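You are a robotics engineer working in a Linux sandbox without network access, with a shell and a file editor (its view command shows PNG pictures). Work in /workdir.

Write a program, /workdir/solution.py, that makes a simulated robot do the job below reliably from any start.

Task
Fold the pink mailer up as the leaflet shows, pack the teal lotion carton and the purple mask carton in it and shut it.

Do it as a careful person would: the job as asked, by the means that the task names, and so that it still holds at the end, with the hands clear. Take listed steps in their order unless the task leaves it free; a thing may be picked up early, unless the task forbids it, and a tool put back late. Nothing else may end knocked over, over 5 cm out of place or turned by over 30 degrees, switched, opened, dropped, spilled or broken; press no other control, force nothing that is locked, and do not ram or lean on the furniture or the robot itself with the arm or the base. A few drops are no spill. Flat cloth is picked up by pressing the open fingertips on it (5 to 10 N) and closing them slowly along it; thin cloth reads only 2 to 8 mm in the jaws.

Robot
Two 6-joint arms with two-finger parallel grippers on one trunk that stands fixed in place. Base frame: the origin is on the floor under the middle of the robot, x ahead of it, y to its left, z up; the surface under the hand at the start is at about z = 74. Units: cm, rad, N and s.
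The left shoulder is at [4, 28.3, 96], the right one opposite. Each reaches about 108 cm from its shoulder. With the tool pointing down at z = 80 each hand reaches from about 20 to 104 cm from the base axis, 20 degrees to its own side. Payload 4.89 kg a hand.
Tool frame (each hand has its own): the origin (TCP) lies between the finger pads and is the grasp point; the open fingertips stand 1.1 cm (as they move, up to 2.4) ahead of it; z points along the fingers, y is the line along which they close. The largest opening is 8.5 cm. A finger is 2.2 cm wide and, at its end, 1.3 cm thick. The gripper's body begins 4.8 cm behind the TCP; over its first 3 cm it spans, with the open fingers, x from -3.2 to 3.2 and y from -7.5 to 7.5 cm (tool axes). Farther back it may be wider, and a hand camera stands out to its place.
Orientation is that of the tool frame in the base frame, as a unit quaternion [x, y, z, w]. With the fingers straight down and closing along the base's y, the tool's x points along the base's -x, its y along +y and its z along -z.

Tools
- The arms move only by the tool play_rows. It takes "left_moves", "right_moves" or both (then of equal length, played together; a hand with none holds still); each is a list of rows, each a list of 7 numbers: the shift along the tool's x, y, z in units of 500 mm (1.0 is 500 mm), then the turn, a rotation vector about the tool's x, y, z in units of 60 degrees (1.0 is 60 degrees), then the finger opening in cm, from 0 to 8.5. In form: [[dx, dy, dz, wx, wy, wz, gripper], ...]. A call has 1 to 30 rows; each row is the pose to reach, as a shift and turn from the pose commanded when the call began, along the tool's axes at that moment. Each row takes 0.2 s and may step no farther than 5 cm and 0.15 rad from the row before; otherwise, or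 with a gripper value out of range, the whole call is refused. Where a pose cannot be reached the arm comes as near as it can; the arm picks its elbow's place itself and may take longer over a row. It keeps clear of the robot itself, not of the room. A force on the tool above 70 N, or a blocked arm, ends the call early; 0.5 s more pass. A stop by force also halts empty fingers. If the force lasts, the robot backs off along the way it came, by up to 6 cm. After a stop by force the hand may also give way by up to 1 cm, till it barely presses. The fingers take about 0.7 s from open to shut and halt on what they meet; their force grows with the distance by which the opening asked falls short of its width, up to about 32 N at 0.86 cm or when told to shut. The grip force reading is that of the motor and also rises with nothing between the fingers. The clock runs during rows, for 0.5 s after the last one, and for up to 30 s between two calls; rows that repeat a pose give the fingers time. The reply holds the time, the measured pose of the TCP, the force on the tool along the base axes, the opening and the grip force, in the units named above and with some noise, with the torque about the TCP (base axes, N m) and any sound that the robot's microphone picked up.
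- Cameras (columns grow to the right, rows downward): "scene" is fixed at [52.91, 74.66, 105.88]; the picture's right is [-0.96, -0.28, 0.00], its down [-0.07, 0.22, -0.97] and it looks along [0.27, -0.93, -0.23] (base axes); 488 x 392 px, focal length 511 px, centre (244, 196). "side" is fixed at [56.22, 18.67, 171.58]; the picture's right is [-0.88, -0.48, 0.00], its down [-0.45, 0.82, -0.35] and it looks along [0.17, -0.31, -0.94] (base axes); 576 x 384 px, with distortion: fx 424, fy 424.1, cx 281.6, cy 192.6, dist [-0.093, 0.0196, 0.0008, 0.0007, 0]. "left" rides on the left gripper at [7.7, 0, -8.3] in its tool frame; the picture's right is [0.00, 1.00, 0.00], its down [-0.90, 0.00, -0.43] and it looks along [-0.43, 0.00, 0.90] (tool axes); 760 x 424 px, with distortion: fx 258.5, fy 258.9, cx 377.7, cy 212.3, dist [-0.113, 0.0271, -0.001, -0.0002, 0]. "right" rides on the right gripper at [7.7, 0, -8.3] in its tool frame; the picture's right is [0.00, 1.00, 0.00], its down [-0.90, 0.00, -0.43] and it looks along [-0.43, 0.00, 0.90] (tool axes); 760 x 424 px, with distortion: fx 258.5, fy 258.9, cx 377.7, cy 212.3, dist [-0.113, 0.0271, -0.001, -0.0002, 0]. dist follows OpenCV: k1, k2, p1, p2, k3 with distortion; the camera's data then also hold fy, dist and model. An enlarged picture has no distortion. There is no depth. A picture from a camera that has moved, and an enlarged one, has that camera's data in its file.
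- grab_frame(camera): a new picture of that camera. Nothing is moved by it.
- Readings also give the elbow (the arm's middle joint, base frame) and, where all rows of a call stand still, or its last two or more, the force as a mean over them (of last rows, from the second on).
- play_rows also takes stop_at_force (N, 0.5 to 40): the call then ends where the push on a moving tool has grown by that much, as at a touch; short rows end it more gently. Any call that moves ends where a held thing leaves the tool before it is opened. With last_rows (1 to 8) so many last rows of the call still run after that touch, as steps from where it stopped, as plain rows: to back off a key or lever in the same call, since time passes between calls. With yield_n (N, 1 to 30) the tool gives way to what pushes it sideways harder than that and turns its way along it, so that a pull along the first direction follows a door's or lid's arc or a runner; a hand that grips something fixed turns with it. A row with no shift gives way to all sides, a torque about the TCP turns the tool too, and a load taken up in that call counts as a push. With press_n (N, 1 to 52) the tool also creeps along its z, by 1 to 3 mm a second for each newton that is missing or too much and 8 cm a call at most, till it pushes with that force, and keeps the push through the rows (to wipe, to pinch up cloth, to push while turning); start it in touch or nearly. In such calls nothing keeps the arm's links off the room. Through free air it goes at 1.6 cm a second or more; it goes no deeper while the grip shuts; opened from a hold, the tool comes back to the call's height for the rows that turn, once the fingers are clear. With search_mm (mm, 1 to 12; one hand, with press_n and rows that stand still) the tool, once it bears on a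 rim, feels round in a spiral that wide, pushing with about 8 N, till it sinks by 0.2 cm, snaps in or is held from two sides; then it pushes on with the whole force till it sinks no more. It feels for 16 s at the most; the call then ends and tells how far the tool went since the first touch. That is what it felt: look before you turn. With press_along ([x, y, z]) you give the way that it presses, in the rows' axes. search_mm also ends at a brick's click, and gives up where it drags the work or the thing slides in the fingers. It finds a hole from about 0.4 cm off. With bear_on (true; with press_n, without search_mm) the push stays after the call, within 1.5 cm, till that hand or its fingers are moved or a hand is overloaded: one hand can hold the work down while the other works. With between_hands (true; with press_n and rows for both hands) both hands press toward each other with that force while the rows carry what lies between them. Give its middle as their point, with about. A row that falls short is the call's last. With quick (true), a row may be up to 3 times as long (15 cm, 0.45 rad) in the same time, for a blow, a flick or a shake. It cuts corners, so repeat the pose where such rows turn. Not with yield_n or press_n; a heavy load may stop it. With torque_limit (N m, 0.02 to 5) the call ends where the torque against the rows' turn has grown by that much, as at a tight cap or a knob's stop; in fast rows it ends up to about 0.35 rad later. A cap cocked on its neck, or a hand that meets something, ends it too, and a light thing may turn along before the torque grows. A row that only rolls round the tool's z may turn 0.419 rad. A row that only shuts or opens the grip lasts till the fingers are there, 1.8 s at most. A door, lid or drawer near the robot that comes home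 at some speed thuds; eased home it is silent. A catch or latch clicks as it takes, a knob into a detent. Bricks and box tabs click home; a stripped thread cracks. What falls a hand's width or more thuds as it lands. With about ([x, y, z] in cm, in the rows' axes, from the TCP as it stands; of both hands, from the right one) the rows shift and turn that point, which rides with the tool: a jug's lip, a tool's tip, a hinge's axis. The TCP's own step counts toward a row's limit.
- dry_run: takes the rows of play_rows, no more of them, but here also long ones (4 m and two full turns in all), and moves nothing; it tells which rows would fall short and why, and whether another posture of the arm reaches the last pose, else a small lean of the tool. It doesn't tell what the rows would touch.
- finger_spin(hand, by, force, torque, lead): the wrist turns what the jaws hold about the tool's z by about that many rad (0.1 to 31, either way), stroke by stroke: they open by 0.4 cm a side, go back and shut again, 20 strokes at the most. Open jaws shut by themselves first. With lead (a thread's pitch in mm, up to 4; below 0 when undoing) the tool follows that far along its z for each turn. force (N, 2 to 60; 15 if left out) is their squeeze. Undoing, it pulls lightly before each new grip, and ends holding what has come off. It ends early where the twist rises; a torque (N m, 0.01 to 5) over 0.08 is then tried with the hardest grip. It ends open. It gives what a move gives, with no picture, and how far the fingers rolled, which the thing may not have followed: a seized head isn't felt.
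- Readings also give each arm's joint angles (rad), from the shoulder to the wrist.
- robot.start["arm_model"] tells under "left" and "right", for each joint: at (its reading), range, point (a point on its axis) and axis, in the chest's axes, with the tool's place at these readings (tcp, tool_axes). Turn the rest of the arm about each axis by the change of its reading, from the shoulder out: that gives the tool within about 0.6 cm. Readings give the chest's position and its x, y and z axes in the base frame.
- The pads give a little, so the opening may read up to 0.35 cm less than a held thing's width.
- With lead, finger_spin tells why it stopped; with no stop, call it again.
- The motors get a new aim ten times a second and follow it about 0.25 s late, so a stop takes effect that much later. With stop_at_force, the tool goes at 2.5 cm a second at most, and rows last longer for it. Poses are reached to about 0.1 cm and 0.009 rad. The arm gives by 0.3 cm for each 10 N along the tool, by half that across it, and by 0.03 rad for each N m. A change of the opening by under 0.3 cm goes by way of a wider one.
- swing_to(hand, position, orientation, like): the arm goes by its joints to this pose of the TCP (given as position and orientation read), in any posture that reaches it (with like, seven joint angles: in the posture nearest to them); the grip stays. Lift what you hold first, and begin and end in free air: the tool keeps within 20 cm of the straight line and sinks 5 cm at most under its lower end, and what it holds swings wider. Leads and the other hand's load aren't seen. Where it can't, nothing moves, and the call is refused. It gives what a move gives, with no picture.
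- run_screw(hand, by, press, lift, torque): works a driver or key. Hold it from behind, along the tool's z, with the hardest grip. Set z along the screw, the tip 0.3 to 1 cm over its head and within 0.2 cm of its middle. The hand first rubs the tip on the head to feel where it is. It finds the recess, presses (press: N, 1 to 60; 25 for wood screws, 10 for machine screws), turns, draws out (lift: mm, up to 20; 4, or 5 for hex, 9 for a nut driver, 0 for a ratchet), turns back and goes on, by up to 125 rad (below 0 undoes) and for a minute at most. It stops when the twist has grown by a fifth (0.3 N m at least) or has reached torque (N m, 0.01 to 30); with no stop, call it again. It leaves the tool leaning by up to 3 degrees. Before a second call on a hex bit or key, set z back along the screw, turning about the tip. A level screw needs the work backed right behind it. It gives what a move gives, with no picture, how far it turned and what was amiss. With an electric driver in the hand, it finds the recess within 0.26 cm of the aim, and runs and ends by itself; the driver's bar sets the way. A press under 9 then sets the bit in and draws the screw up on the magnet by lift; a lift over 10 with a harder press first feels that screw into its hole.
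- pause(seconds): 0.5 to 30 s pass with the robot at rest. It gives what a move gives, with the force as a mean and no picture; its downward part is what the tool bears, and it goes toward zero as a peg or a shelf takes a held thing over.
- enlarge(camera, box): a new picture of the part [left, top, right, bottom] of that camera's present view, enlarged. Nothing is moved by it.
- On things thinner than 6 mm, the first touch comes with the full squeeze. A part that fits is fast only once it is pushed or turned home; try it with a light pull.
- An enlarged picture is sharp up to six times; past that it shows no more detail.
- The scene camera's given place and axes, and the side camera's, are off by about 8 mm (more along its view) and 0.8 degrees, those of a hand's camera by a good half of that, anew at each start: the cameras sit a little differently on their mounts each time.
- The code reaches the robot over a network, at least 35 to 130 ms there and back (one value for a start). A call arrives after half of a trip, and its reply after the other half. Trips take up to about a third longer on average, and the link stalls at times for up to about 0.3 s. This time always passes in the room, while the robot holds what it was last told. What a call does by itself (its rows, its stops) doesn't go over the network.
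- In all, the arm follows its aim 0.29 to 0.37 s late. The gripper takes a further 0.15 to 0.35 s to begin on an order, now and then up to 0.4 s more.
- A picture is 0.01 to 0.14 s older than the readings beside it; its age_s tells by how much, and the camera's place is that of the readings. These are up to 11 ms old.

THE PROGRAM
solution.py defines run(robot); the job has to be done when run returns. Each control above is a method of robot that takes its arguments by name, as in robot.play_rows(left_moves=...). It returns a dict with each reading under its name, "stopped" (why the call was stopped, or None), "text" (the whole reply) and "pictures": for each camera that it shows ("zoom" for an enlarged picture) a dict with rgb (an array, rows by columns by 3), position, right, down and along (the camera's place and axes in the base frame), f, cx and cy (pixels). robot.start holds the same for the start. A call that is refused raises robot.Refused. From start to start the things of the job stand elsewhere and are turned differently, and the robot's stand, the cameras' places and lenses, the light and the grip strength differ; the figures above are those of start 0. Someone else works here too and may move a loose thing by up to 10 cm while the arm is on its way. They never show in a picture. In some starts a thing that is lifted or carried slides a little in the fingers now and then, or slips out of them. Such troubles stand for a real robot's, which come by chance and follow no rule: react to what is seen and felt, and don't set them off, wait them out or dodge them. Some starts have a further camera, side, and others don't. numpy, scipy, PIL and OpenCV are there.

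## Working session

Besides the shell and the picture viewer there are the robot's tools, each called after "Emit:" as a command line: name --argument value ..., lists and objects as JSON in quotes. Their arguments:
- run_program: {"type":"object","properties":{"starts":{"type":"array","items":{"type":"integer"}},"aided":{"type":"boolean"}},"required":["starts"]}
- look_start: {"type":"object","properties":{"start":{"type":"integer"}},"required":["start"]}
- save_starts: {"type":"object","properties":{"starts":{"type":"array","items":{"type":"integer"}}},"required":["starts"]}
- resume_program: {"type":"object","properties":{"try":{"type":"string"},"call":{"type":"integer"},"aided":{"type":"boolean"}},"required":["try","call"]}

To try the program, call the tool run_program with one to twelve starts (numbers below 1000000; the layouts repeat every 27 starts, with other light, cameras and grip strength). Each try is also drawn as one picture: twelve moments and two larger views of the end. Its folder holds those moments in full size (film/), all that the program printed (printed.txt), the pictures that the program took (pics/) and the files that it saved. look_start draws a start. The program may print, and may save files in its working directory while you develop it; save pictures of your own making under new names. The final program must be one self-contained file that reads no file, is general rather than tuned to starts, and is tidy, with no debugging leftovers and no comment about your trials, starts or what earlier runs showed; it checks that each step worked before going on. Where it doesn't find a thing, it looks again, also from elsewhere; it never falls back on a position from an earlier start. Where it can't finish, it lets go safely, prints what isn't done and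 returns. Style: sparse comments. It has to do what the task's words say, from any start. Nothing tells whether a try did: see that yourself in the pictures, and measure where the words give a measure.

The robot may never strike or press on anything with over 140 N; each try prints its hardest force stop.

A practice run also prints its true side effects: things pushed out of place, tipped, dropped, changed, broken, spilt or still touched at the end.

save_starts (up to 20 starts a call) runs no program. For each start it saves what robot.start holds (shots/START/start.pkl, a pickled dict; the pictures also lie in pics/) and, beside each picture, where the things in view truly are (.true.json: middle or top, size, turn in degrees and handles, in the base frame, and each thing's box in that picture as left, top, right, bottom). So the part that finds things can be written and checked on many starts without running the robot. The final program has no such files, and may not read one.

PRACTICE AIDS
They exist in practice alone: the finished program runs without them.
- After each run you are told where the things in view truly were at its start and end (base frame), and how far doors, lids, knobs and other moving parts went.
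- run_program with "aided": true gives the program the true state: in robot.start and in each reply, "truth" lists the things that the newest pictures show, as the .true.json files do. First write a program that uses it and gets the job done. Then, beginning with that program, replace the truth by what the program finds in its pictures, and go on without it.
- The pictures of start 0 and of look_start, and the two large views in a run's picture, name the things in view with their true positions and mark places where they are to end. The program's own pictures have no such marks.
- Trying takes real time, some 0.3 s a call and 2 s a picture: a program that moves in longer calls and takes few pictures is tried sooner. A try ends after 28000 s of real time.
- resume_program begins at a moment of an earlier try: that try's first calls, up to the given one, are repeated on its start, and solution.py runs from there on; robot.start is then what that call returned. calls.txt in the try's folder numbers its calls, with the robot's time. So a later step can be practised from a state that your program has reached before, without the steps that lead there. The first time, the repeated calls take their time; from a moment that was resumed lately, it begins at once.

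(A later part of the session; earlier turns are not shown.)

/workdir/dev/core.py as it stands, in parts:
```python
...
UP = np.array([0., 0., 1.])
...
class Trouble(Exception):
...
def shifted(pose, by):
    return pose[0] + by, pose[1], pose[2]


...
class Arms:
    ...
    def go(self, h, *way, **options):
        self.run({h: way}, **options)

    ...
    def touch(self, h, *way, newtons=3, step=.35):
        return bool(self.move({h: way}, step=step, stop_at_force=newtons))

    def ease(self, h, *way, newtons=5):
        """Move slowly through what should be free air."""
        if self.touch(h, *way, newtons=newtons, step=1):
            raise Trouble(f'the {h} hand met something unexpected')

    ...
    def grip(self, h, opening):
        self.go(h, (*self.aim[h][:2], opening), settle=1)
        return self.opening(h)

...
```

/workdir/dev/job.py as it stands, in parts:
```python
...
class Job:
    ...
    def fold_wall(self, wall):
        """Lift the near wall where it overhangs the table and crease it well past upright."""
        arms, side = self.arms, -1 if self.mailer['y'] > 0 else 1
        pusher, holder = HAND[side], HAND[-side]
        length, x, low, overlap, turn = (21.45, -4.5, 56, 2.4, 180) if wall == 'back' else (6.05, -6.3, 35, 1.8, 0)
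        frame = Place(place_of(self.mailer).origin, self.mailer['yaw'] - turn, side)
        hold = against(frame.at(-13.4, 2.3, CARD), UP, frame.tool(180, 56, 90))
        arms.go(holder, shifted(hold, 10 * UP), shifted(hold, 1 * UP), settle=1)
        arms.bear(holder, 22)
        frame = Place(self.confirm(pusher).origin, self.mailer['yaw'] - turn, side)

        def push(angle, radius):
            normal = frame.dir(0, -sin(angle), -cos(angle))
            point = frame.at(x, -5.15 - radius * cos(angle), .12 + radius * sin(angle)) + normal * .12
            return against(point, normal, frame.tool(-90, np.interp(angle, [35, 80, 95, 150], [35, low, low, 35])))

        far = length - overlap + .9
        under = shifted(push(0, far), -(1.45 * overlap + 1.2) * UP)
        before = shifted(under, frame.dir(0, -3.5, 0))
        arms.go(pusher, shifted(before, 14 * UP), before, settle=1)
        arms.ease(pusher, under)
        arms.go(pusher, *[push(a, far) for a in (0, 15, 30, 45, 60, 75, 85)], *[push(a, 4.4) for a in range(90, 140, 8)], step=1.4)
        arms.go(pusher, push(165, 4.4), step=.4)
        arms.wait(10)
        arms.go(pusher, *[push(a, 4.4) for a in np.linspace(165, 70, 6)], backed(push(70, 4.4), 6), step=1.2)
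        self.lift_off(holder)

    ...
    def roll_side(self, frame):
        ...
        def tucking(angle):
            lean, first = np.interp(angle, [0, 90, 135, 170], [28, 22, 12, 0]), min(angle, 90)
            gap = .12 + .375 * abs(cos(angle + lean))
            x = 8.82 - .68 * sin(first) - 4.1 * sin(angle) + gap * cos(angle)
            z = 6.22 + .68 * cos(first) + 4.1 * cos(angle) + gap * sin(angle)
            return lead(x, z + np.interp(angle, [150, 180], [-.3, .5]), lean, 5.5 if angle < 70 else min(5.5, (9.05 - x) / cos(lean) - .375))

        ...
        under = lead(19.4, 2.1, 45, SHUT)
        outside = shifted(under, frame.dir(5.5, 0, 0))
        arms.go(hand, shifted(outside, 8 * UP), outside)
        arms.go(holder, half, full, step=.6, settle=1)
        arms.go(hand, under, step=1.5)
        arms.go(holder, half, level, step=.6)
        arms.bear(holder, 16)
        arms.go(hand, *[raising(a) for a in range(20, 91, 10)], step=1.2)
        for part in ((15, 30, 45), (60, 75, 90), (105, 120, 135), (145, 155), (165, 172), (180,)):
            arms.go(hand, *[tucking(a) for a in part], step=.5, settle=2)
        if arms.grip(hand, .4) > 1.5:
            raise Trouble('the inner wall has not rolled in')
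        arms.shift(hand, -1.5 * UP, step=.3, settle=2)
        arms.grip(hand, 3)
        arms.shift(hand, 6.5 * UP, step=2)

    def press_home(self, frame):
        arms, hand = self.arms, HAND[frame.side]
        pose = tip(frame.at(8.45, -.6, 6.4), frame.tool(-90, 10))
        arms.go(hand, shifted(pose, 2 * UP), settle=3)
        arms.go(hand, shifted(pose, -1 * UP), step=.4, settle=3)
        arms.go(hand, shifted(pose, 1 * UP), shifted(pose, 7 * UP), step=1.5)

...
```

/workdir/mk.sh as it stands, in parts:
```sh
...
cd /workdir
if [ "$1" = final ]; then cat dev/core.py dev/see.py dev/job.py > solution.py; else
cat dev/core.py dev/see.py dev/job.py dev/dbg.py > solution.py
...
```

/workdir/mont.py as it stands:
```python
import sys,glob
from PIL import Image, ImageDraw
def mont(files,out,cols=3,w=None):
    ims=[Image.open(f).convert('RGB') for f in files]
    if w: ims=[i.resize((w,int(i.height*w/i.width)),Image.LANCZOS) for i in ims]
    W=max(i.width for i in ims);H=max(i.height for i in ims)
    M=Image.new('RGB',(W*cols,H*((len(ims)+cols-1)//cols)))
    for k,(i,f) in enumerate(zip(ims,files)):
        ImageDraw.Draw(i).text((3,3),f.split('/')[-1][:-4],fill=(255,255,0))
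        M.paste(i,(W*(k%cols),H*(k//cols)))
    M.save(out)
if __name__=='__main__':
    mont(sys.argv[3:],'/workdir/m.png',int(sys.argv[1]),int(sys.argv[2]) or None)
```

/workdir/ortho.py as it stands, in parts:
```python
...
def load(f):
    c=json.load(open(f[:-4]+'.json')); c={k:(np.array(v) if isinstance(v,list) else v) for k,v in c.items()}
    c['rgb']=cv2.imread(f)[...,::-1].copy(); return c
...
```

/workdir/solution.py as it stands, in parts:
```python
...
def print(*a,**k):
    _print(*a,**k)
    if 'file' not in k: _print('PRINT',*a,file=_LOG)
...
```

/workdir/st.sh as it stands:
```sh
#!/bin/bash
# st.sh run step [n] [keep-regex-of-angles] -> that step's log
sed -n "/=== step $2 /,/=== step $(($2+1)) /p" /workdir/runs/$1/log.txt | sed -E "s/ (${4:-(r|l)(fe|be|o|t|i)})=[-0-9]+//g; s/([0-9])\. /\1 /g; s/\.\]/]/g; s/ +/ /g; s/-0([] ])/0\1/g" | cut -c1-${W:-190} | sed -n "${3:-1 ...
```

```bash
cd /workdir && for s in 3 1; do ./st.sh 047_start$s 6 1,50 '(l(fe|be|o|t|i|w))' | grep -E "roll_side|press_home|let_go|SEE|TRUE" | sed -n '1,2p;8,26p'; echo; done
```

```text
 SEE True n1 q[0.9] 0.3s [73.19 2.34] -93.7 F=86 B=86 T=-1 rfe=85 rbe=89 
 TRUE [73.0, 2.2, 74.2] -94 t0 F=87 B=86 rfe=74 rbe=88 rt=1 ri=1
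#211 t471 roll_side:1192 r[ 71.2 -10.6 84.2] lF[-2 0 16]g0.29 rF[ 1 0 1]g5.53 | [73.0, 2.3, 74.2] -94 t0 F=87 rfe=92 rbe=89 ro=88 rt=6 ri=5 
#212 t474 roll_side:1194 r[71.5 -7 84.1] lF[-1 1 15]g0.31 rF[ 0 -2 1]g5.53 | [73.1, 2.3, 74.2] -94 t0 F=87 rfe=92 rbe=91 ro=90 rt=35 ri=13 
#213 t478 roll_side:1194 r[71.5 -5.1 81.2] lF[-2 1 15]g0.27 rF[0 0 1]g5.05 | [73.1, 2.3, 74.2] -94 t0 F=86 rfe=92 rbe=89 ro=89 rt=85 ri=10 
#214 t481 roll_side:1194 r[71.4 -5.2 79.2] lF[-2 1 17]g0.27 rF[0 1 2]g3.83 | [73.1, 2.3, 74.1] -94 t0 F=86 rfe=92 rbe=90 ro=90 rt=98 ri=37 
#215 t482 roll_side:1194 r[71.4 -5.5 79 ] lF[-2 2 17]g0.27 rF[0 -1 4]g2.60 | [73.1, 2.3, 74.2] -94 t0 F=86 rfe=91 rbe=90 ro=90 rt=98 ri=56 STOP stopped in row 4 (right hand): the held thing 
#216 t484 roll_side:1194 r[71.7 -5.6 78.7] lF[-2 2 18]g0.27 rF[ 0 2 0]g2.77 | [73.1, 2.3, 74.2] -94 t0 F=86 rfe=90 rbe=90 ro=90 rt=98 ri=57 
#217 t485 roll_side:1194 r[71.7 -5.8 78.9] lF[-1 -1 16]g0.27 rF[ 1 5 0]g2.00 | [73.1, 2.2, 74.2] -94 t0 F=87 rfe=89 rbe=89 ro=89 rt=88 ri=77 
#218 t487 roll_side:1194 r[71.7 -6.2 79 ] lF[ 0 -2 17]g0.27 rF[-1 0 1]g0.97 | [73.1, 2.2, 74.2] -94 t0 F=87 rfe=90 rbe=90 ro=90 rt=75 ri=105 
#219 t488 roll_side:1195 r[71.7 -6.2 79 ] lF[ 1 -1 17]g0.27 rF[-2 -2 0]g0.97 | [73.1, 2.2, 74.2] -94 t0 F=86 rfe=90 rbe=90 ro=90 rt=76 ri=105 
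#220 t490 roll_side:1197 r[71.7 -6.2 78.9] lF[ 2 -1 15]g0.27 rF[-7 -4 26]g0.97 | [73.1, 2.3, 74.1] -94 t0 F=86 rfe=90 rbe=90 ro=90 rt=80 ri=100 click 
#221 t493 roll_side:1198 r[71.7 -6.2 78.9] lF[ 0 -1 17]g0.27 rF[ 0 0 0]g3.05 | [73.1, 2.3, 74.1] -94 t0 F=86 rfe=89 rbe=89 ro=90 rt=80 ri=99 
#222 t494 roll_side:1199 r[71.7 -6.1 84.1] lF[ 1 -2 18]g0.27 rF[1 0 0]g3.05 | [73.1, 2.3, 74.2] -94 t0 F=86 rfe=89 rbe=89 ro=90 rt=80 ri=99 
#223 t496 let_go:1056 l[67.8 6.5 77.9] lF[ 0 0 4]g4.48 rF[0 0 0]g3.05 | [73.0, 2.3, 74.1] -94 t0 F=86 rfe=89 rbe=89 ro=90 rt=80 ri=99 
#224 t498 let_go:1057 l[67.7 11.2 85.8] lF[ 0 0 0]g4.48 rF[-1 -1 0]g3.05 | [73.0, 2.3, 74.1] -94 t0 rfe=89 rbe=89 ro=90 rt=80 ri=99 
#225 t499 press_home:1204 r[71.7 -6 84.6] lF[ 0 0 0]g4.48 rF[0 0 0]g0.01 | [73.0, 2.3, 74.1] -94 t0 rfe=89 rbe=89 ro=90 rt=80 ri=99 
#226 t502 press_home:1205 r[71.8 -6 82.8] lF[0 0 0]g4.48 rF[-1 0 21]g0.01 | [73.0, 2.3, 74.1] -94 t0 F=86 rfe=90 rbe=90 ro=90 rt=95 ri=85 
#227 t504 press_home:1206 r[71.7 -6.1 90 ] lF[0 0 0]g4.48 rF[ 0 0 0]g0.01 | [73.0, 2.2, 74.1] -94 t0 F=86 rt=95 ri=84 
 SEE True n2 q[0.97, 0.72, 0.86, 0.8, 0.91] 2.3s [73.16 2.22] -93.8 F=86 B=87 T=-2 rfe=90 rbe=90 ro=89 rt=84 ri=96 
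 TRUE [73.0, 2.2, 74.1] -94 t0 F=87 B=86 rfe=89 rbe=89 ro=90 rt=95 ri=84

 SEE True n1 q[0.95] 0.3s [67.28 0.65] -90.9 F=86 B=84 rfe=85 rbe=89 
 TRUE [67.2, 0.5, 74.2] -91 t0 F=87 B=84 T=1 rfe=75 rbe=88 rt=1 ri=1
#228 t510 roll_side:1192 r[ 66 -12.3 84.2] lF[-2 0 18]g0.32 rF[ 0 0 0]g5.51 | [67.3, 0.5, 74.2] -91 t1 F=87 rfe=93 rbe=89 ro=89 rt=5 ri=5 
#229 t513 roll_side:1194 r[66.1 -8.6 84.2] lF[0 1 16]g0.32 rF[0 -2 1]g5.51 | [67.3, 0.5, 74.2] -91 t0 F=87 rfe=93 rbe=91 ro=90 rt=38 ri=12 
#230 t516 roll_side:1194 r[66.1 -6.9 81.1] lF[0 4 15]g0.32 rF[0 -2 1]g4.93 | [67.3, 0.5, 74.1] -91 t0 F=86 rfe=93 rbe=91 ro=90 rt=87 ri=9 
#231 t519 roll_side:1194 r[66.2 -7 79.3] lF[0 4 15]g0.32 rF[0 -4 5]g3.88 | [67.3, 0.5, 74.1] -91 t0 F=86 rfe=93 rbe=91 ro=90 rt=91 ri=43 
#232 t520 roll_side:1194 r[66.2 -7.2 78.9] lF[0 4 15]g0.32 rF[0 -2 4]g2.82 | [67.3, 0.5, 74.1] -91 t0 F=86 rfe=93 rbe=91 ro=90 rt=92 ri=62 
#233 t522 roll_side:1194 r[66.1 -7.5 78.9] lF[-2 1 16]g0.32 rF[-1 1 0]g1.98 | [67.3, 0.5, 74.2] -91 t0 F=87 rfe=89 rbe=89 ro=89 rt=88 ri=77 
#234 t523 roll_side:1194 r[66.1 -8 79 ] lF[-1 0 16]g0.32 rF[-1 -1 1]g0.95 | [67.3, 0.5, 74.2] -91 t1 F=87 rfe=90 rbe=90 ro=90 rt=71 ri=109 
#235 t524 roll_side:1195 r[66.1 -8 79 ] lF[ 1 1 15]g0.32 rF[-2 -3 0]g0.95 | [67.3, 0.5, 74.2] -91 t1 F=87 rfe=90 rbe=90 ro=90 rt=72 ri=108 
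#236 t526 roll_side:1197 r[66.2 -8 78.9] lF[ 2 1 16]g0.33 rF[-6 -7 27]g0.95 | [67.3, 0.5, 74.1] -91 t0 F=86 rfe=90 rbe=90 ro=90 rt=80 ri=101 click 
#237 t529 roll_side:1198 r[66.2 -8 78.9] lF[ 0 1 16]g0.27 rF[ 0 0 0]g3.03 | [67.3, 0.5, 74.2] -91 t0 F=86 rfe=89 rbe=89 ro=90 rt=80 ri=99 
#238 t530 roll_side:1199 r[66.2 -7.6 84 ] lF[0 2 15]g0.27 rF[ 0 0 0]g3.03 | [67.3, 0.5, 74.2] -91 t0 F=86 rfe=89 rbe=89 ro=90 rt=80 ri=99 
#239 t532 let_go:1056 l[61.8 4.4 78.1] lF[0 0 4]g4.49 rF[0 0 0]g3.03 | [67.2, 0.5, 74.1] -91 t0 F=86 rfe=89 rbe=89 ro=90 rt=80 ri=99 
#240 t534 let_go:1057 l[61.5 8.8 85.8] lF[ 0 1 0]g4.49 rF[0 0 1]g3.03 | [67.2, 0.5, 74.1] -91 t0 F=86 rfe=89 rbe=89 ro=90 rt=80 ri=99 
#241 t535 press_home:1204 r[66.3 -7.6 84.7] lF[0 0 0]g4.49 rF[0 0 0]g0.00 | [67.2, 0.5, 74.1] -91 t0 F=86 rfe=89 rbe=89 ro=90 rt=80 ri=99 
#242 t538 press_home:1205 r[66 -7.7 82.8] lF[0 0 0]g4.49 rF[-2 0 20]g0.00 | [67.2, 0.5, 74.2] -91 t0 F=86 rfe=89 rbe=89 ro=90 rt=92 ri=88 
#243 t540 press_home:1206 r[65.9 -7.6 89.8] lF[1 1 0]g4.49 rF[ 0 1 0]g0.00 | [67.1, 0.4, 74.1] -91 t0 F=86 rt=92 ri=88 
 SEE True n2 q[0.97, 0.73, 0.87, 0.81, 0.91] 1.7s [67.22 0.42] -91.2 F=86 B=84 rfe=90 rbe=90 ro=89 rt=84 ri=96 
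 TRUE [67.1, 0.4, 74.1] -91 t0 F=87 B=84 T=1 rfe=89 rbe=89 ro=90 rt=92 ri=88
```

```bash
cd /workdir && for s in 1 2 3 8 11 12 15 16; do echo "== $s"; for k in 5 6; do ./st.sh 047_start$s $k 1,45 'XX' | grep -E "SEE|TRUE" | head -2 | cut -c1-60 | tr '\n' ' '; ./st.sh 047_start$s $k 1,45 'XX'  | grep -E "roll_side:119[5-9]|press_home" | sed -E 's/.*g([0-9.]+) rF.*g([0-9.]+) \|.* t-?[0-9]+ (F=[0-9]+).*/& /' | awk -v k=$k '{s=""; for(i=1;i<=NF;i++){ if (k==5 && $i ~ /^l[ti]=/) s=s" "$i; if (k==6 && $i ~ /^r[ti]=/) s=s" "$i; if ($i ~ /click/) s=s" CLICK"}; printf "%s;", s}' | sed -E 's/[lr][ti]=//g'; echo; done; done
```

```text
== 1
 SEE True n1 q[0.98] 0.2s [67.20 0.42] -91.5 F=88 B=74 rfe=8  TRUE [67.1, 0.5, 74.2] -91 t0 F=86 B=74 T=1 rfe=74 lfe=73 r  77 104; 81 100 CLICK; 81 98; 81 98; 81 98; 90 90; 90 89;
 SEE True n1 q[0.95] 0.3s [67.28 0.65] -90.9 F=86 B=84 rfe=8  TRUE [67.2, 0.5, 74.2] -91 t0 F=87 B=84 T=1 rfe=75 lfe=89 r  72 108; 80 101 CLICK; 80 99; 80 99; 80 99; 92 88; 92 88;
== 2
 SEE True n1 q[0.98] 0.2s [73.16 -0.55] -88.6 F=87 B=75 rfe=  TRUE [73.0, -0.6, 74.2] -89 t0 F=87 B=74 rfe=75 lfe=75 rbe=  79 101; 79 101; 82 98 CLICK; 82 97; 82 97; 82 97; 95 84; 95 84;
 SEE True n1 q[0.96] 0.2s [73.23 -0.31] -88.0 F=87 B=86 T=-2  TRUE [73.0, -0.5, 74.2] -88 t0 F=87 B=85 rfe=75 lfe=89 rbe=  70 110; 81 99 CLICK; 81 98; 81 98; 81 98; 95 84; 95 84;
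== 3
 SEE True n1 q[0.99] 0.2s [72.79 2.09] -94.4 F=87 B=76 rfe=8  TRUE [72.6, 2.2, 74.2] -94 t0 F=87 B=76 rfe=74 lfe=74 rbe=8  81 99; 85 95; 86 94; 86 94; 86 94; 94 85; 94 85;
 SEE True n1 q[0.9] 0.3s [73.19 2.34] -93.7 F=86 B=86 T=-1 r  TRUE [73.0, 2.2, 74.2] -94 t0 F=87 B=86 rfe=74 lfe=89 rbe=8  76 105; 80 100 CLICK; 80 99; 80 99; 80 99; 95 85; 95 84;
== 8
 SEE True n1 q[1.0] 0.2s [61.74 -0.03] -93.3 F=87 B=77 rfe=8  TRUE [61.7, 0.0, 74.2] -93 t0 F=87 B=76 rfe=75 lfe=75 rbe=8  71 110; 82 99 CLICK; 82 98; 82 98; 82 98; 95 84; 95 84;
 SEE True n1 q[0.93] 0.2s [62.22 0.23] -93.9 F=86 B=87 T=-1   TRUE [62.0, 0.0, 74.2] -94 t0 F=87 B=86 L=1 rfe=76 lfe=89 r  79 90;
== 11
 SEE True n1 q[0.99] 0.2s [62.58 0.05] -93.9 F=87 B=76 rfe=8  TRUE [62.5, 0.1, 74.1] -94 t0 F=87 B=75 rfe=74 lfe=73 rbe=8  81 99 CLICK; 84 97; 84 95; 84 95; 84 95; 95 84; 95 84;
 SEE True n1 q[0.94] 0.2s [62.74 0.34] -94.0 F=87 B=86 T=-1   TRUE [62.6, 0.2, 74.2] -94 t0 F=87 B=86 rfe=74 lfe=89 rbe=8  70 110; 83 97 CLICK; 84 96; 84 96; 84 96; 94 85; 94 85;
== 12
 SEE True n1 q[0.9] 0.2s [76.27 -2.21] -88.1 F=87 B=75 rfe=8  TRUE [76.2, -2.2, 74.2] -88 t0 F=87 B=75 rfe=74 lfe=75 rbe=  69 111; 81 99 CLICK; 82 98; 82 98; 82 98; 94 85; 94 85;
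 SEE True n1 q[0.96] 0.2s [76.40 -2.10] -88.1 F=87 B=86 T=-1  TRUE [76.4, -2.1, 74.2] -88 t0 F=87 B=86 L=1 rfe=74 lfe=89   70 110; 74 106; 77 102; 77 102; 77 102; 95 84 CLICK; 95 84;
== 15
 SEE True n1 q[1.04] 0.2s [62.23 2.73] -92.9 F=88 B=77 rfe=8  TRUE [62.2, 2.7, 74.2] -93 t0 F=87 B=76 T=1 rfe=74 lfe=76 r  69 111; 85 95 CLICK; 85 94; 85 94; 85 94; 94 85; 94 85;
 SEE True n1 q[0.93] 0.2s [62.83 2.82] -92.6 F=86 B=86 rfe=8  TRUE [62.7, 2.7, 74.2] -93 t0 F=87 B=86 T=1 rfe=74 lfe=89 r  70 110; 82 98 CLICK; 82 97; 82 97; 82 97; 94 85; 94 85;
== 16
 SEE True n1 q[1.04] 0.1s [67.82 0.47] -93.6 F=86 B=74 rfe=8  TRUE [67.7, 0.5, 74.2] -94 t0 F=87 B=74 rfe=74 lfe=74 rbe=9  70 110; 83 98 CLICK; 83 96; 83 96; 83 96; 94 85; 95 85;
 SEE True n1 q[0.96] 0.3s [68.02 0.67] -93.8 F=86 B=86 rfe=8  TRUE [67.9, 0.6, 74.1] -94 t0 F=87 B=86 L=1 rfe=74 lfe=89 r  70 110; 81 99 CLICK; 81 98; 81 98; 81 98; 94 85; 94 85;
```

```bash
cd /workdir && cat dev/x1.py dev/x2.py && cat t9.py rel.py && ls runs | tr '\n' ' ' && python3 t9.py
```

```text
_fb=Job.free_blank
def _fb2(self):
    c=self.catch(); _fb(self)
    if c: raise SystemExit('freed')
Job.free_blank=_fb2

def run(robot):
    job=Job(robot); a=job.arms
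    def dry(h,*way):
        rows=a.rows({h:way},60,.8)[h]
        return robot.dry_run(**{h+'_moves':[as_row(a.aim[h],r) for r in rows]})['text'].replace('\n',' ')[:420]
    job.spot=Place([60.6,7,74]); job.stand_by()
    f=Place([62.4,8,74],-90,1)
    p=lambda x,y,z,l=20,r=90: tip(f.at(x,y,z),f.tool(-90,l,r),3.4)
    a.go('right',p(17,-1,12))
    _print(dry('right',p(8,-1,8.3),p(4,-1,8.3),p(2,-1,8.3),p(0,-1,8.3)))
    _print(dry('right',p(8,-1,8.3),p(4,-1,8.3),p(2,-1,8.3),p(0,-1,8.3,10)))
    _print(dry('right',p(0,-1,8.3,20,0)))
    _print(a.move({'right':[p(0,-1,8.3)]}),a.last['text'][:900])
exec(open('vt.py').read())
import pickle
L=pickle.load(open('leaflets.pkl','rb')); ims=[]
def px(p): return (int(200-p[1]*3.4), int(290-(p[0]-40)*3.4))
for s in (0,4,6,13,14,17,18,21,22,23):
    T=things(s); m=T['pink mailer']; st=dict(x=m['centre'][0],y=m['centre'][1],z=74,yaw=m['yaw']); e,o=layout(s)
    im=np.full((300,400,3),255,np.uint8); cv2.line(im,px((e,-60)),px((e,60)),(0,0,0))
    c=MAILER.corners(st)
    for k,f in enumerate(MAILER.first):
        n=MAILER.first[k+1] if k+1<len(MAILER.first) else len(c)
        cv2.polylines(im,[np.array([px(p) for p in c[f:n]])],True,(220,60,120))
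    b=place_of(L[s]); cv2.polylines(im,[np.array([px(b.at(*p,0)) for p in ((-21,0),(21,0),(21,14),(-21,14))])],True,(0,0,200))
    for ca,col in ((TEAL,(0,150,150)),(PURPLE,(120,0,200))):
        t=T[ca.name]; cv2.fillPoly(im,[np.array([px(p) for p in ca.corners(dict(x=t['centre'][0],y=t['centre'][1],z=74,yaw=t['yaw']))[:4]])],col)
    cv2.circle(im,px((e+12.3,o-53)),22,(90,90,90)); cv2.circle(im,px((e+20,o+47)),12,(90,90,90))
    cv2.putText(im,f"{s} e{e} over{e-c[:,0].min():.1f} L{L[s]['x']:.0f} {L[s]['yaw']:.0f}",(5,15),0,.5,(0,0,0)); ims.append(im)
tile(ims,4)
import sys,re,numpy as np
for d in sys.argv[1:]:
    m=None; t=0; print(d); last=None
    for l in open(d+'/log.txt'):
        r=re.match(r'#(\d+) t(\d+) (\S+)',l)
        if r: t=r.group(1,2)
        r=re.match(r'  SEE True n\d.*s \[(\S+) (\S+)\] (\S+)',l)
        if r: m=list(map(float,r.groups()))
        r=re.match(r'   TRUE .*? t\d+ (.*)',l)
        if r: ang=r.group(1)
        r=re.match(r'  LEAF True \[(\S+)\] \[(\S+) (\S+)\] (\S+)\s+(.*)',l)
        if r and m:
            x,y,a=map(float,r.groups()[1:4]); c,s=np.cos(np.radians(a)),np.sin(np.radians(a)); dx,dy=m[0]-x,m[1]-y
            o=f'  L[{x:.0f} {y:.0f} {a:.0f}] rel [{c*dx+s*dy:.1f} {-s*dx+c*dy:.1f}] {(m[2]-a+180)%360-180:.1f} {r.group(5)} {ang}'
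            if o!=last: print(t,o)
            last=o
003_start1 004_start7 005_start6 006_start7 007_start7 008_start7 009_start7 010_start7 011_start7 012_start7 013_start5 014_start5 015_start5 016_start5 017_start5 018_start5 019_start5 020_start5 021_start5 022_start5 023_start5 024_start5 025_start5 026_start5 027_start5 028_start5 029_start5 030_start5 031_start13 031_start17 031_start2 031_start23 032_start5 033_start17 034_start17 035_start0 035_start13 035_start22 035_start23 036_start22 037_start0 038_start0 039_start0 040_start0 041_start5 041_start9 042_start5 043_start5 044_start0 044_start12 044_start13 044_start17 044_start21 044_start22 044_start4 044_start5 044_start9 045_start9 046_start1 046_start10 046_start12 046_start15 046_start2 046_start3 046_start7 046_start8 047_start1 047_start11 047_start12 047_start15 047_start16 047_start2 047_start3 047_start8 
```

View /workdir/m.png

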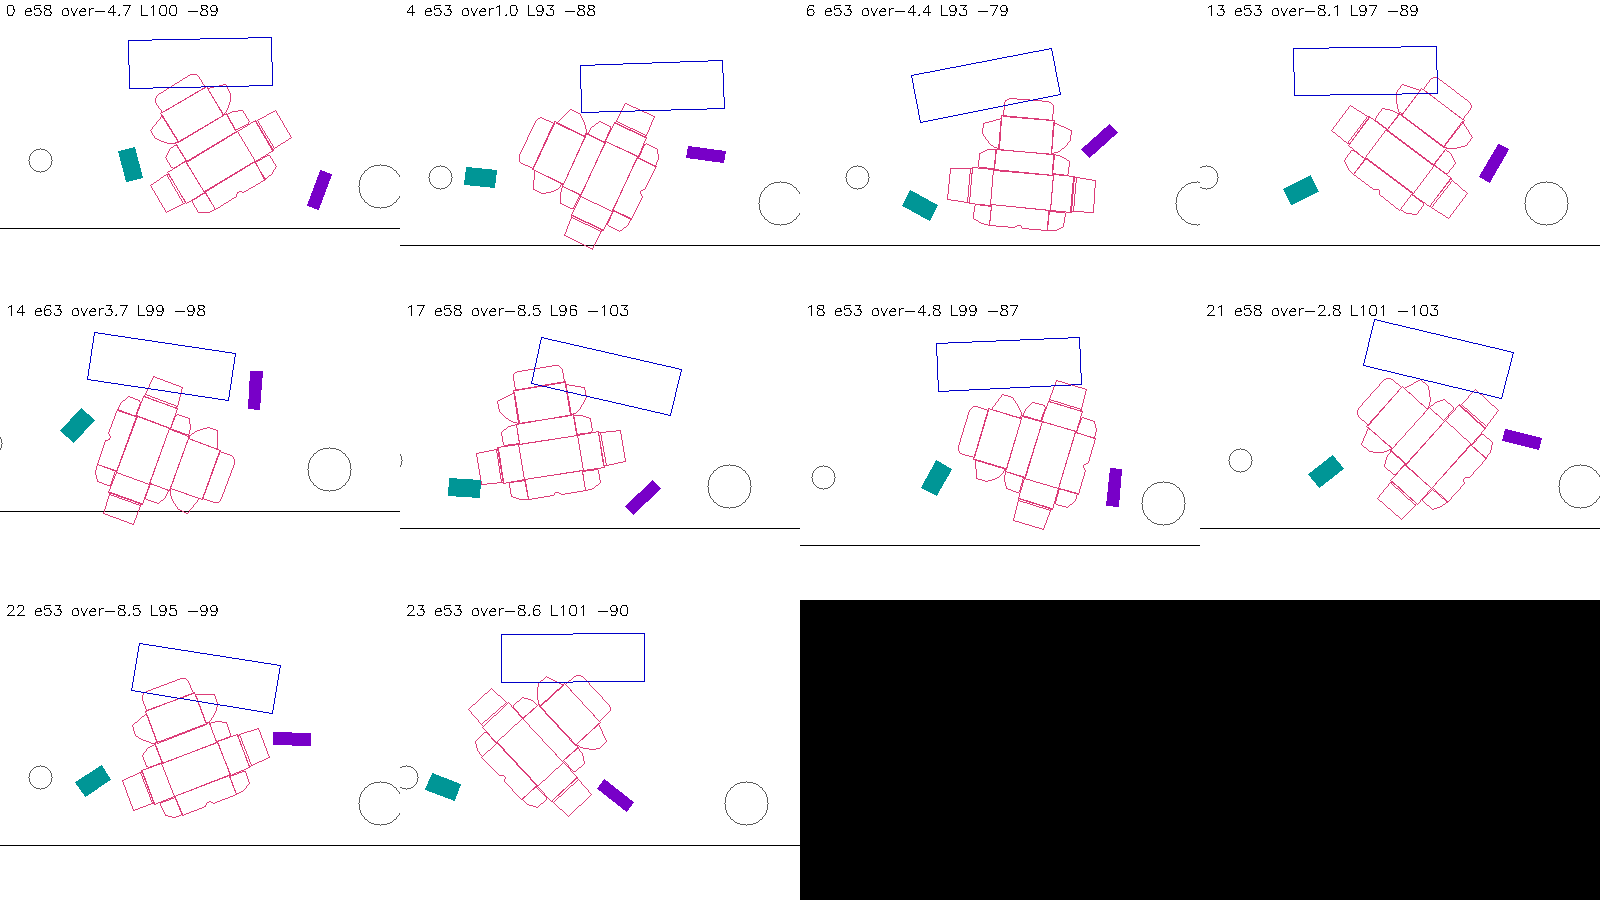

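```bash
cd /workdir && for r in 037_start0 038_start0 039_start0 040_start0 036_start22; do echo "== $r"; ls runs/$r | tr '\n' ' '; [ -f runs/$r/log.txt ] && grep -vE "stand_by|tour|SEE|TRUE" runs/$r/log.txt | tail -n 14 | sed -E 's/([0-9])\. /\1 /g; s/ +/ /g' | cut -c1-170 || tail -n 12 runs/$r/printed.txt | cut -c1-200; done
```

```text
== 037_start0
calls.txt film film.png job0.pkl job1.pkl log.txt pics printed.txt solution.py #86 t164 push_leaflet:897 r[88.2 5.2 76.7] lF[-0 1 -1.]g0.00 rF[ -5 -14 20.]g0.00 | [83.0, -0.7, 74.2] -64 t0 L=1 lbe=1 rw=-1 
#87 t166 push_leaflet:898 r[88.4 5 76.6] lF[ 0 -0 -0.]g0.00 rF[-3 -5 25.]g0.00 | [83.1, -0.6, 74.2] -63 t0 L=2 T=-2 lbe=1 
#89 t173 push_leaflet:900 l[103.3 7.2 78 ] lF[-0 1 0.]g0.00 rF[ 4 -2 25.]g0.00 | [83.5, -0.5, 74.2] -61 t0 L=2 T=-2 lbe=1 
#90 t175 push_leaflet:902 l[105.3 7.1 78.2] lF[-4 1 5.]g0.00 rF[ -5 -15 33.]g0.00 | [83.7, -0.5, 74.2] -61 t0 L=1 lbe=1 rw=-1 
#91 t176 push_leaflet:902 l[105.8 7 78.2] lF[-2 1 4.]g0.00 rF[ 1 -6 20.]g0.00 | [84.1, -0.1, 74.2] -61 t0 L=1 lbe=1 rw=-1 
#92 t177 push_leaflet:902 l[105.9 7 78.1] lF[-2 1 3.]g0.00 rF[-2 -4 22.]g0.00 | [84.3, 0.2, 74.2] -62 t0 L=1 lbe=1 rw=-1 left hand out of reach, approached as far as the 
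#93 t178 push_leaflet:902 l[105.9 7 78 ] lF[-3 1 3.]g0.00 rF[-4 -9 27.]g0.00 | [84.4, 0.5, 74.2] -62 t0 L=2 T=-1 lbe=1 rw=-1 left hand out of reach, approached as far as 
#94 t179 push_leaflet:902 l[105.9 7.1 78 ] lF[0 1 1.]g0.00 rF[ -4 -15 34.]g0.00 | [84.5, 0.6, 74.2] -62 t0 L=2 T=-2 lbe=1 rw=-1 left hand out of reach, approached as far 
#95 t180 push_leaflet:902 l[105.9 7.1 78 ] lF[-0 -0 -0.]g0.00 rF[-0 -7 28.]g0.00 | [84.5, 0.7, 74.2] -61 t0 L=2 T=-2 lbe=1 left hand out of reach, approached as far as th
#96 t183 push_leaflet:903 l[102.5 9.2 92.4] lF[-0 0 1.]g0.00 rF[ 1 2 18.]g0.00 | [84.7, 0.7, 74.2] -61 t0 L=2 rbe=1 lbe=1 
#97 t185 lift_off:995 r[88 1 87.] lF[-1 0 0.]g0.00 rF[-0 -0 0.]g0.00 | [84.6, 0.8, 74.3] -60 t1 T=1 lbe=1 rw=-2 
 LEAF True [np.float64(1.03)] [107.39 6.11] -88.9 (np.float64(-2.9441120112151475), np.float64(3.3493510182326567))
PRINT slide the blank to the edge: could not free the blank from the leaflet
#101 t192 retreat:689 l[ 56.3 28.6 104.4] lF[-0 1 -0.]g0.00 rF[-1 0 -0.]g0.00 | [84.7, 1.1, 74.3] -61 t1 
== 038_start0
calls.txt film film.png job0.pkl job1.pkl log.txt pics printed.txt solution.py === step 0 x after call 3
 LEAF True [np.float64(1.0)] [97.15 -0.60] -89.9 (np.float64(-3.1233417421144796), np.float64(3.911147213260996))
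#4 t100 experiment:1334 r[75 1.6 77.8] lF[0 1 0.]g0.02 rF[0 0 1.]g0.00 | [74.6, -4.5, 74.2] -65 t1 
#5 t102 experiment:1335 r[75 1.4 76.6] lF[-0 -0 -0.]g0.02 rF[-4 -3 17.]g0.00 | [74.6, -4.5, 74.2] -65 t0 
#6 t105 experiment:1336 r[75.2 1.5 76.5] lF[ 0 -0 -0.]g0.02 rF[-8 -6 35.]g0.00 | [74.7, -4.5, 74.1] -64 t0 
#7 t111 experiment:1337 l[94.3 3.7 78.5] lF[ 1 -1 -1.]g0.02 rF[-13 -12 48.]g0.00 | [74.9, -4.6, 74.1] -63 t0 T=-1 rw=-1 
#8 t114 experiment:1339 l[96.3 3.6 78.5] lF[-0 0 -0.]g0.02 rF[-7 -6 35.]g0.00 | [74.9, -4.7, 74.1] -63 t0 T=-1 rw=-1 
#9 t116 experiment:1339 l[97 3.7 78.7] lF[-7 1 5.]g0.02 rF[-6 -7 35.]g0.00 | [75.2, -4.7, 74.2] -62 t0 rw=-1 
#10 t116 experiment:1339 l[97 3.8 78.8] lF[-2 1 5.]g0.02 rF[-6 0 14.]g0.59 | [75.3, -4.7, 74.2] -62 t0 rw=-1 STOP stopped in row 1 (right hand): the force on the tool pas
PRINT Stopped: a move was stopped: stopped in row 1 (right hand): the force on the tool passed its limit at 70 N (the readings are from after the stop); the commanded pos
#11 t120 retreat:689 l[93.7 7.1 99.9] lF[-0 0 -0.]g0.02 rF[-1 -1 4.]g0.00 | [75.5, -4.2, 74.2] -63 t0 
#12 t123 retreat:689 r[75.2 -1.2 99 ] lF[-0 -1 0.]g0.02 rF[ 0 -0 0.]g0.00 | [75.5, -4.1, 74.2] -63 t1 rw=-2 
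== 039_start0
calls.txt film film.png job0.pkl job1.pkl log.txt pics printed.txt solution.py === step 0 x after call 3
 LEAF True [np.float64(0.99)] [97.15 -0.61] -89.9 (np.float64(-3.124986438114863), np.float64(3.906641235590486))
PRINT Stopped: -28 is not a number from 0 to 488 Not done: x.
#6 t98 retreat:689 l[ 56.4 28.8 104.6] lF[ 1 -1 0.]g0.02 rF[0 0 1.]g0.00 | 
#7 t100 retreat:689 r[ 56.4 -28.8 104.5] lF[-1 0 -0.]g0.02 rF[ 1 -0 -0.]g0.00 | 
== 040_start0
calls.txt film film.png job0.pkl job1.pkl log.txt pics printed.txt solution.py FT [-8.2, -9.2, 31.5] [-4.65, -4.96, 21.34] [75.13, 1.51, 76.57]
#13 t108 experiment:1338 lF[ 0 -0 -0.]g0.02 rF[-5 -5 21.]g0.00 | [74.6, -4.6, 74.2] -65 t0 
FT [-1.5, -1.1, 15.5] [-4.58, -4.83, 21.27] [75.1, 1.49, 76.58]
#14 t109 experiment:1338 lF[-0 0 0.]g0.02 rF[-5 -5 23.]g0.00 | [74.6, -4.6, 74.2] -65 t0 
FT [-0.1, 1.1, 7.2] [-5.05, -5.38, 22.95] [75.05, 1.44, 76.59]
#15 t110 experiment:1338 lF[-0 0 0.]g0.02 rF[-5 -5 22.]g0.00 | [74.6, -4.6, 74.1] -65 t0 L=1 
FT [-12.0, -12.1, 37.3] [-4.55, -4.55, 21.61] [75.08, 1.47, 76.58]
#16 t111 experiment:1338 lF[-0 0 -0.]g0.02 rF[-5 -5 22.]g0.00 | [74.6, -4.6, 74.2] -65 t0 
FT [-8.2, -8.2, 25.9] [-4.66, -5.39, 21.77] [75.06, 1.45, 76.58]
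#17 t112 experiment:1338 lF[-0 0 -0.]g0.02 rF[-5 -5 22.]g0.00 | [74.6, -4.6, 74.2] -65 t0 
FT [-4.8, -4.3, 21.4] [-5.08, -4.86, 21.64] [75.07, 1.46, 76.59]
#18 t114 lift_off:995 r[75.1 -0.8 89.1] lF[ 0 -0 0.]g0.02 rF[ 1 1 -0.]g0.00 | [74.6, -4.6, 74.2] -65 t1 
#20 t122 experiment:1340 l[93.6 30.8 82.1] lF[ 0 0 -0.]g0.02 rF[-0 -0 0.]g0.00 | [74.5, -4.4, 74.2] -66 t1 lbe=1 
PRINT The mailer is folded, packed and shut.
== 036_start22
calls.txt film film.png job0.pkl job1.pkl log.txt pics printed.txt solution.py #113 t205 pick:738 r[ 79.9 -30.1 76.6] lF[-1 -0 0.]g0.00 rF[-0 -0 0.]g6.48 | [84.2, -8.9, 74.3] -65 t1 ro=-1 teal[72.1, 31.4, 74.9]124t0 purp[79.3, -30.0, 74.9]0t0 
#114 t208 pick:739 r[ 79.9 -30.1 76.7] lF[-0 0 -0.]g0.00 rF[ 0 -0 0.]g3.34 | [84.2, -8.9, 74.2] -66 t1 ro=-1 teal[72.1, 31.4, 74.9]124t0 purp[79.3, -30.1, 74.9]0t0 
#115 t209 pick:742 r[ 79.9 -30.1 80.1] lF[ 0 -0 0.]g0.00 rF[-0 -0 -1.]g3.34 | [84.1, -9.0, 74.3] -66 t1 ro=-1 teal[72.1, 31.4, 74.9]124t0 purp[79.3, -30.1, 78.4]0t0 
#116 dry <genexpr>:769 right_moves every row is in reach
#117 t210 park:771 r[ 79.9 -32.2 78.1] lF[-1 0 -0.]g0.00 rF[-0 -0 -1.]g3.34 | [84.1, -9.0, 74.3] -66 t1 ro=-1 teal[72.1, 31.4, 74.9]124t0 purp[79.3, -32.2, 76.4]0t0 
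#118 t212 park:772 r[ 80 -32.2 76.7] lF[-1 -1 0.]g0.00 rF[ 0 -0 1.]g3.34 | [84.1, -9.0, 74.3] -66 t1 teal[72.1, 31.4, 74.9]124t0 purp[79.4, -32.2, 74.9]0t0 STOP stopped i
#119 t214 park:774 r[ 80 -32.2 76.7] lF[ 0 -0 0.]g0.00 rF[ 0 0 -0.]g5.45 | [84.1, -9.0, 74.3] -66 t1 ro=-1 teal[72.1, 31.4, 74.9]124t0 purp[79.4, -32.2, 74.9]0t0 
#120 t215 park:775 r[ 79.9 -32.3 90.9] lF[ 1 1 -0.]g0.00 rF[-1 0 1.]g5.45 | [84.1, -9.1, 74.2] -66 t1 ro=-1 teal[72.1, 31.4, 74.9]124t0 purp[79.4, -32.2, 74.9]0t0 
#124 dry choose_grasp:718 right_moves every row is in reach
#125 t223 slide:867 l[76.2 8.2 88 ] r[ 78.8 -18.8 87.9] lF[ 1 -0 0.]g0.00 rF[1 0 0.]g0.00 | [84.1, -9.2, 74.2] -66 t1 lbe=1 ro=-1 
#128 t225 slide:869 l[76 8.2 79.4] r[ 78.9 -18.9 79.5] lF[ 1 0 -0.]g0.00 rF[-1 0 -0.]g0.00 | [84.1, -9.2, 74.2] -66 t1 lbe=1 
#129 t226 slide:870 l[75.9 8.1 77.4] r[ 78.8 -19 77.5] lF[ 1 -0 -0.]g0.00 rF[ 0 0 -1.]g0.00 | [84.1, -9.2, 74.2] -66 t1 lbe=1 ro=-1 
#130 t228 slide:872 l[76 8.2 76.8] r[ 78.7 -19 76.8] lF[-2 2 11.]g0.00 rF[-4 -3 14.]g0.00 | [84.0, -9.2, 74.1] -66 t0 B=2 
#131 t230 slide:873 l[71.1 8 76.8] r[ 73.7 -19.2 76.9] lF[ 4 0 11.]g0.00 rF[-5 -3 16.]g0.00 | [80.9, -9.5, 74.1] -67 t0 B=2 rfe=1 lfe=1 
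```

```bash
cd /workdir && cp dev/job.py dev/job_v47.py && python3 - <<'P'
import re
c=open('dev/core.py').read()
c=c.replace('''    def ease(self, h, *way, newtons=5):
        """Move slowly through what should be free air."""
        if self.touch(h, *way, newtons=newtons, step=1):
''','''    def ease(self, h, *way, short=0.):
        """Move slowly through what should be free air, up to this distance from the end."""
        if self.touch(h, *way, newtons=5, step=1) and np.linalg.norm(self.aim[h][0] - way[-1][0]) > short:
''')
open('dev/core.py','w').write(c)
j=open('dev/job.py').read()
j=j.replace("arms.ease(pusher, under)","arms.ease(pusher, under, short=1.2)")
j=j.replace('''        for part in ((15, 30, 45), (60, 75, 90), (105, 120, 135), (145, 155), (165, 172), (180,)):
            arms.go(hand, *[tucking(a) for a in part], step=.5, settle=2)
        if arms.grip(hand, .4) > 1.5:
            raise Trouble('the inner wall has not rolled in')
''','''        for part in ((15, 30, 45), (60, 75, 90), (105, 120, 135)):
            arms.go(hand, *[tucking(a) for a in part], step=.5, settle=2)
        for rise in (0, .7, 1.4):
            for part in ((145, 155), (165, 172), (180,)):
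                arms.go(hand, *[shifted(tucking(a), rise * UP) for a in part], step=.5, settle=2)
            if arms.grip(hand, .4) < 1.4:
                break
            arms.go(hand, *[shifted(tucking(a), (rise + .7) * UP) for a in (165, 150, 135)], step=.5, settle=2)
        else:
            raise Trouble('the inner wall has not rolled in')
''')
j=j.replace("arms.go(hand, shifted(pose, -1 * UP), step=.4, settle=3)","arms.go(hand, shifted(pose, -.85 * UP), step=.4, settle=3)")
open('dev/job.py','w').write(j)
P
ls runs/040_start0/pics runs/039_start0/pics | head -20; grep -n "enlarge" runs/040_start0/solution.py | head; python3 - <<'P'
import json
t=json.load(open('/workdir/shots/0/pics/000_scene.true.json')) if __import__('os').path.exists('/workdir/shots/0/pics/000_scene.true.json') else None
T=t['things'] if isinstance(t,dict) else t
print([x['name'] for x in T])
P
```

```text
runs/039_start0/pics:
070_left.json
070_left.png
071_right.json
071_right.png
072_scene.json
072_scene.png

runs/040_start0/pics:
070_left.json
070_left.png
071_right.json
071_right.png
072_scene.json
072_scene.png
073_zoom.json
073_zoom.png
074_scene.json
074_scene.png
075_zoom.json
1278:            elif n!='enlarge':
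1332:        self.robot.enlarge(camera=cam,box=[int(u[0]-r*1.4),int(u[1]-r),int(u[0]+r*1.4),int(u[1]+r)])
['pink mailer', 'teal lotion carton', 'pink mailer inside', 'purple mask carton', 'pink mailer left inner wall', 'pink mailer left wall top', 'pink mailer right front ear', 'pink mailer left outer wall', 'pink mailer front wall', 'pink mailer left front ear', 'pink mailer left back ear', 'teal colour bowl', 'pink mailer right outer wall', 'pink mailer right wall top', 'pink mailer right inner wall', 'clamp bar']
```

```bash
cd /workdir && ls runs/040_start0/pics; python3 mont.py 2 760 runs/040_start0/pics/*zoom.png runs/040_start0/pics/074_scene.png
```

```text
070_left.json
070_left.png
071_right.json
071_right.png
072_scene.json
072_scene.png
073_zoom.json
073_zoom.png
074_scene.json
074_scene.png
075_zoom.json
075_zoom.png
092_left.json
092_left.png
093_zoom.json
093_zoom.png
```

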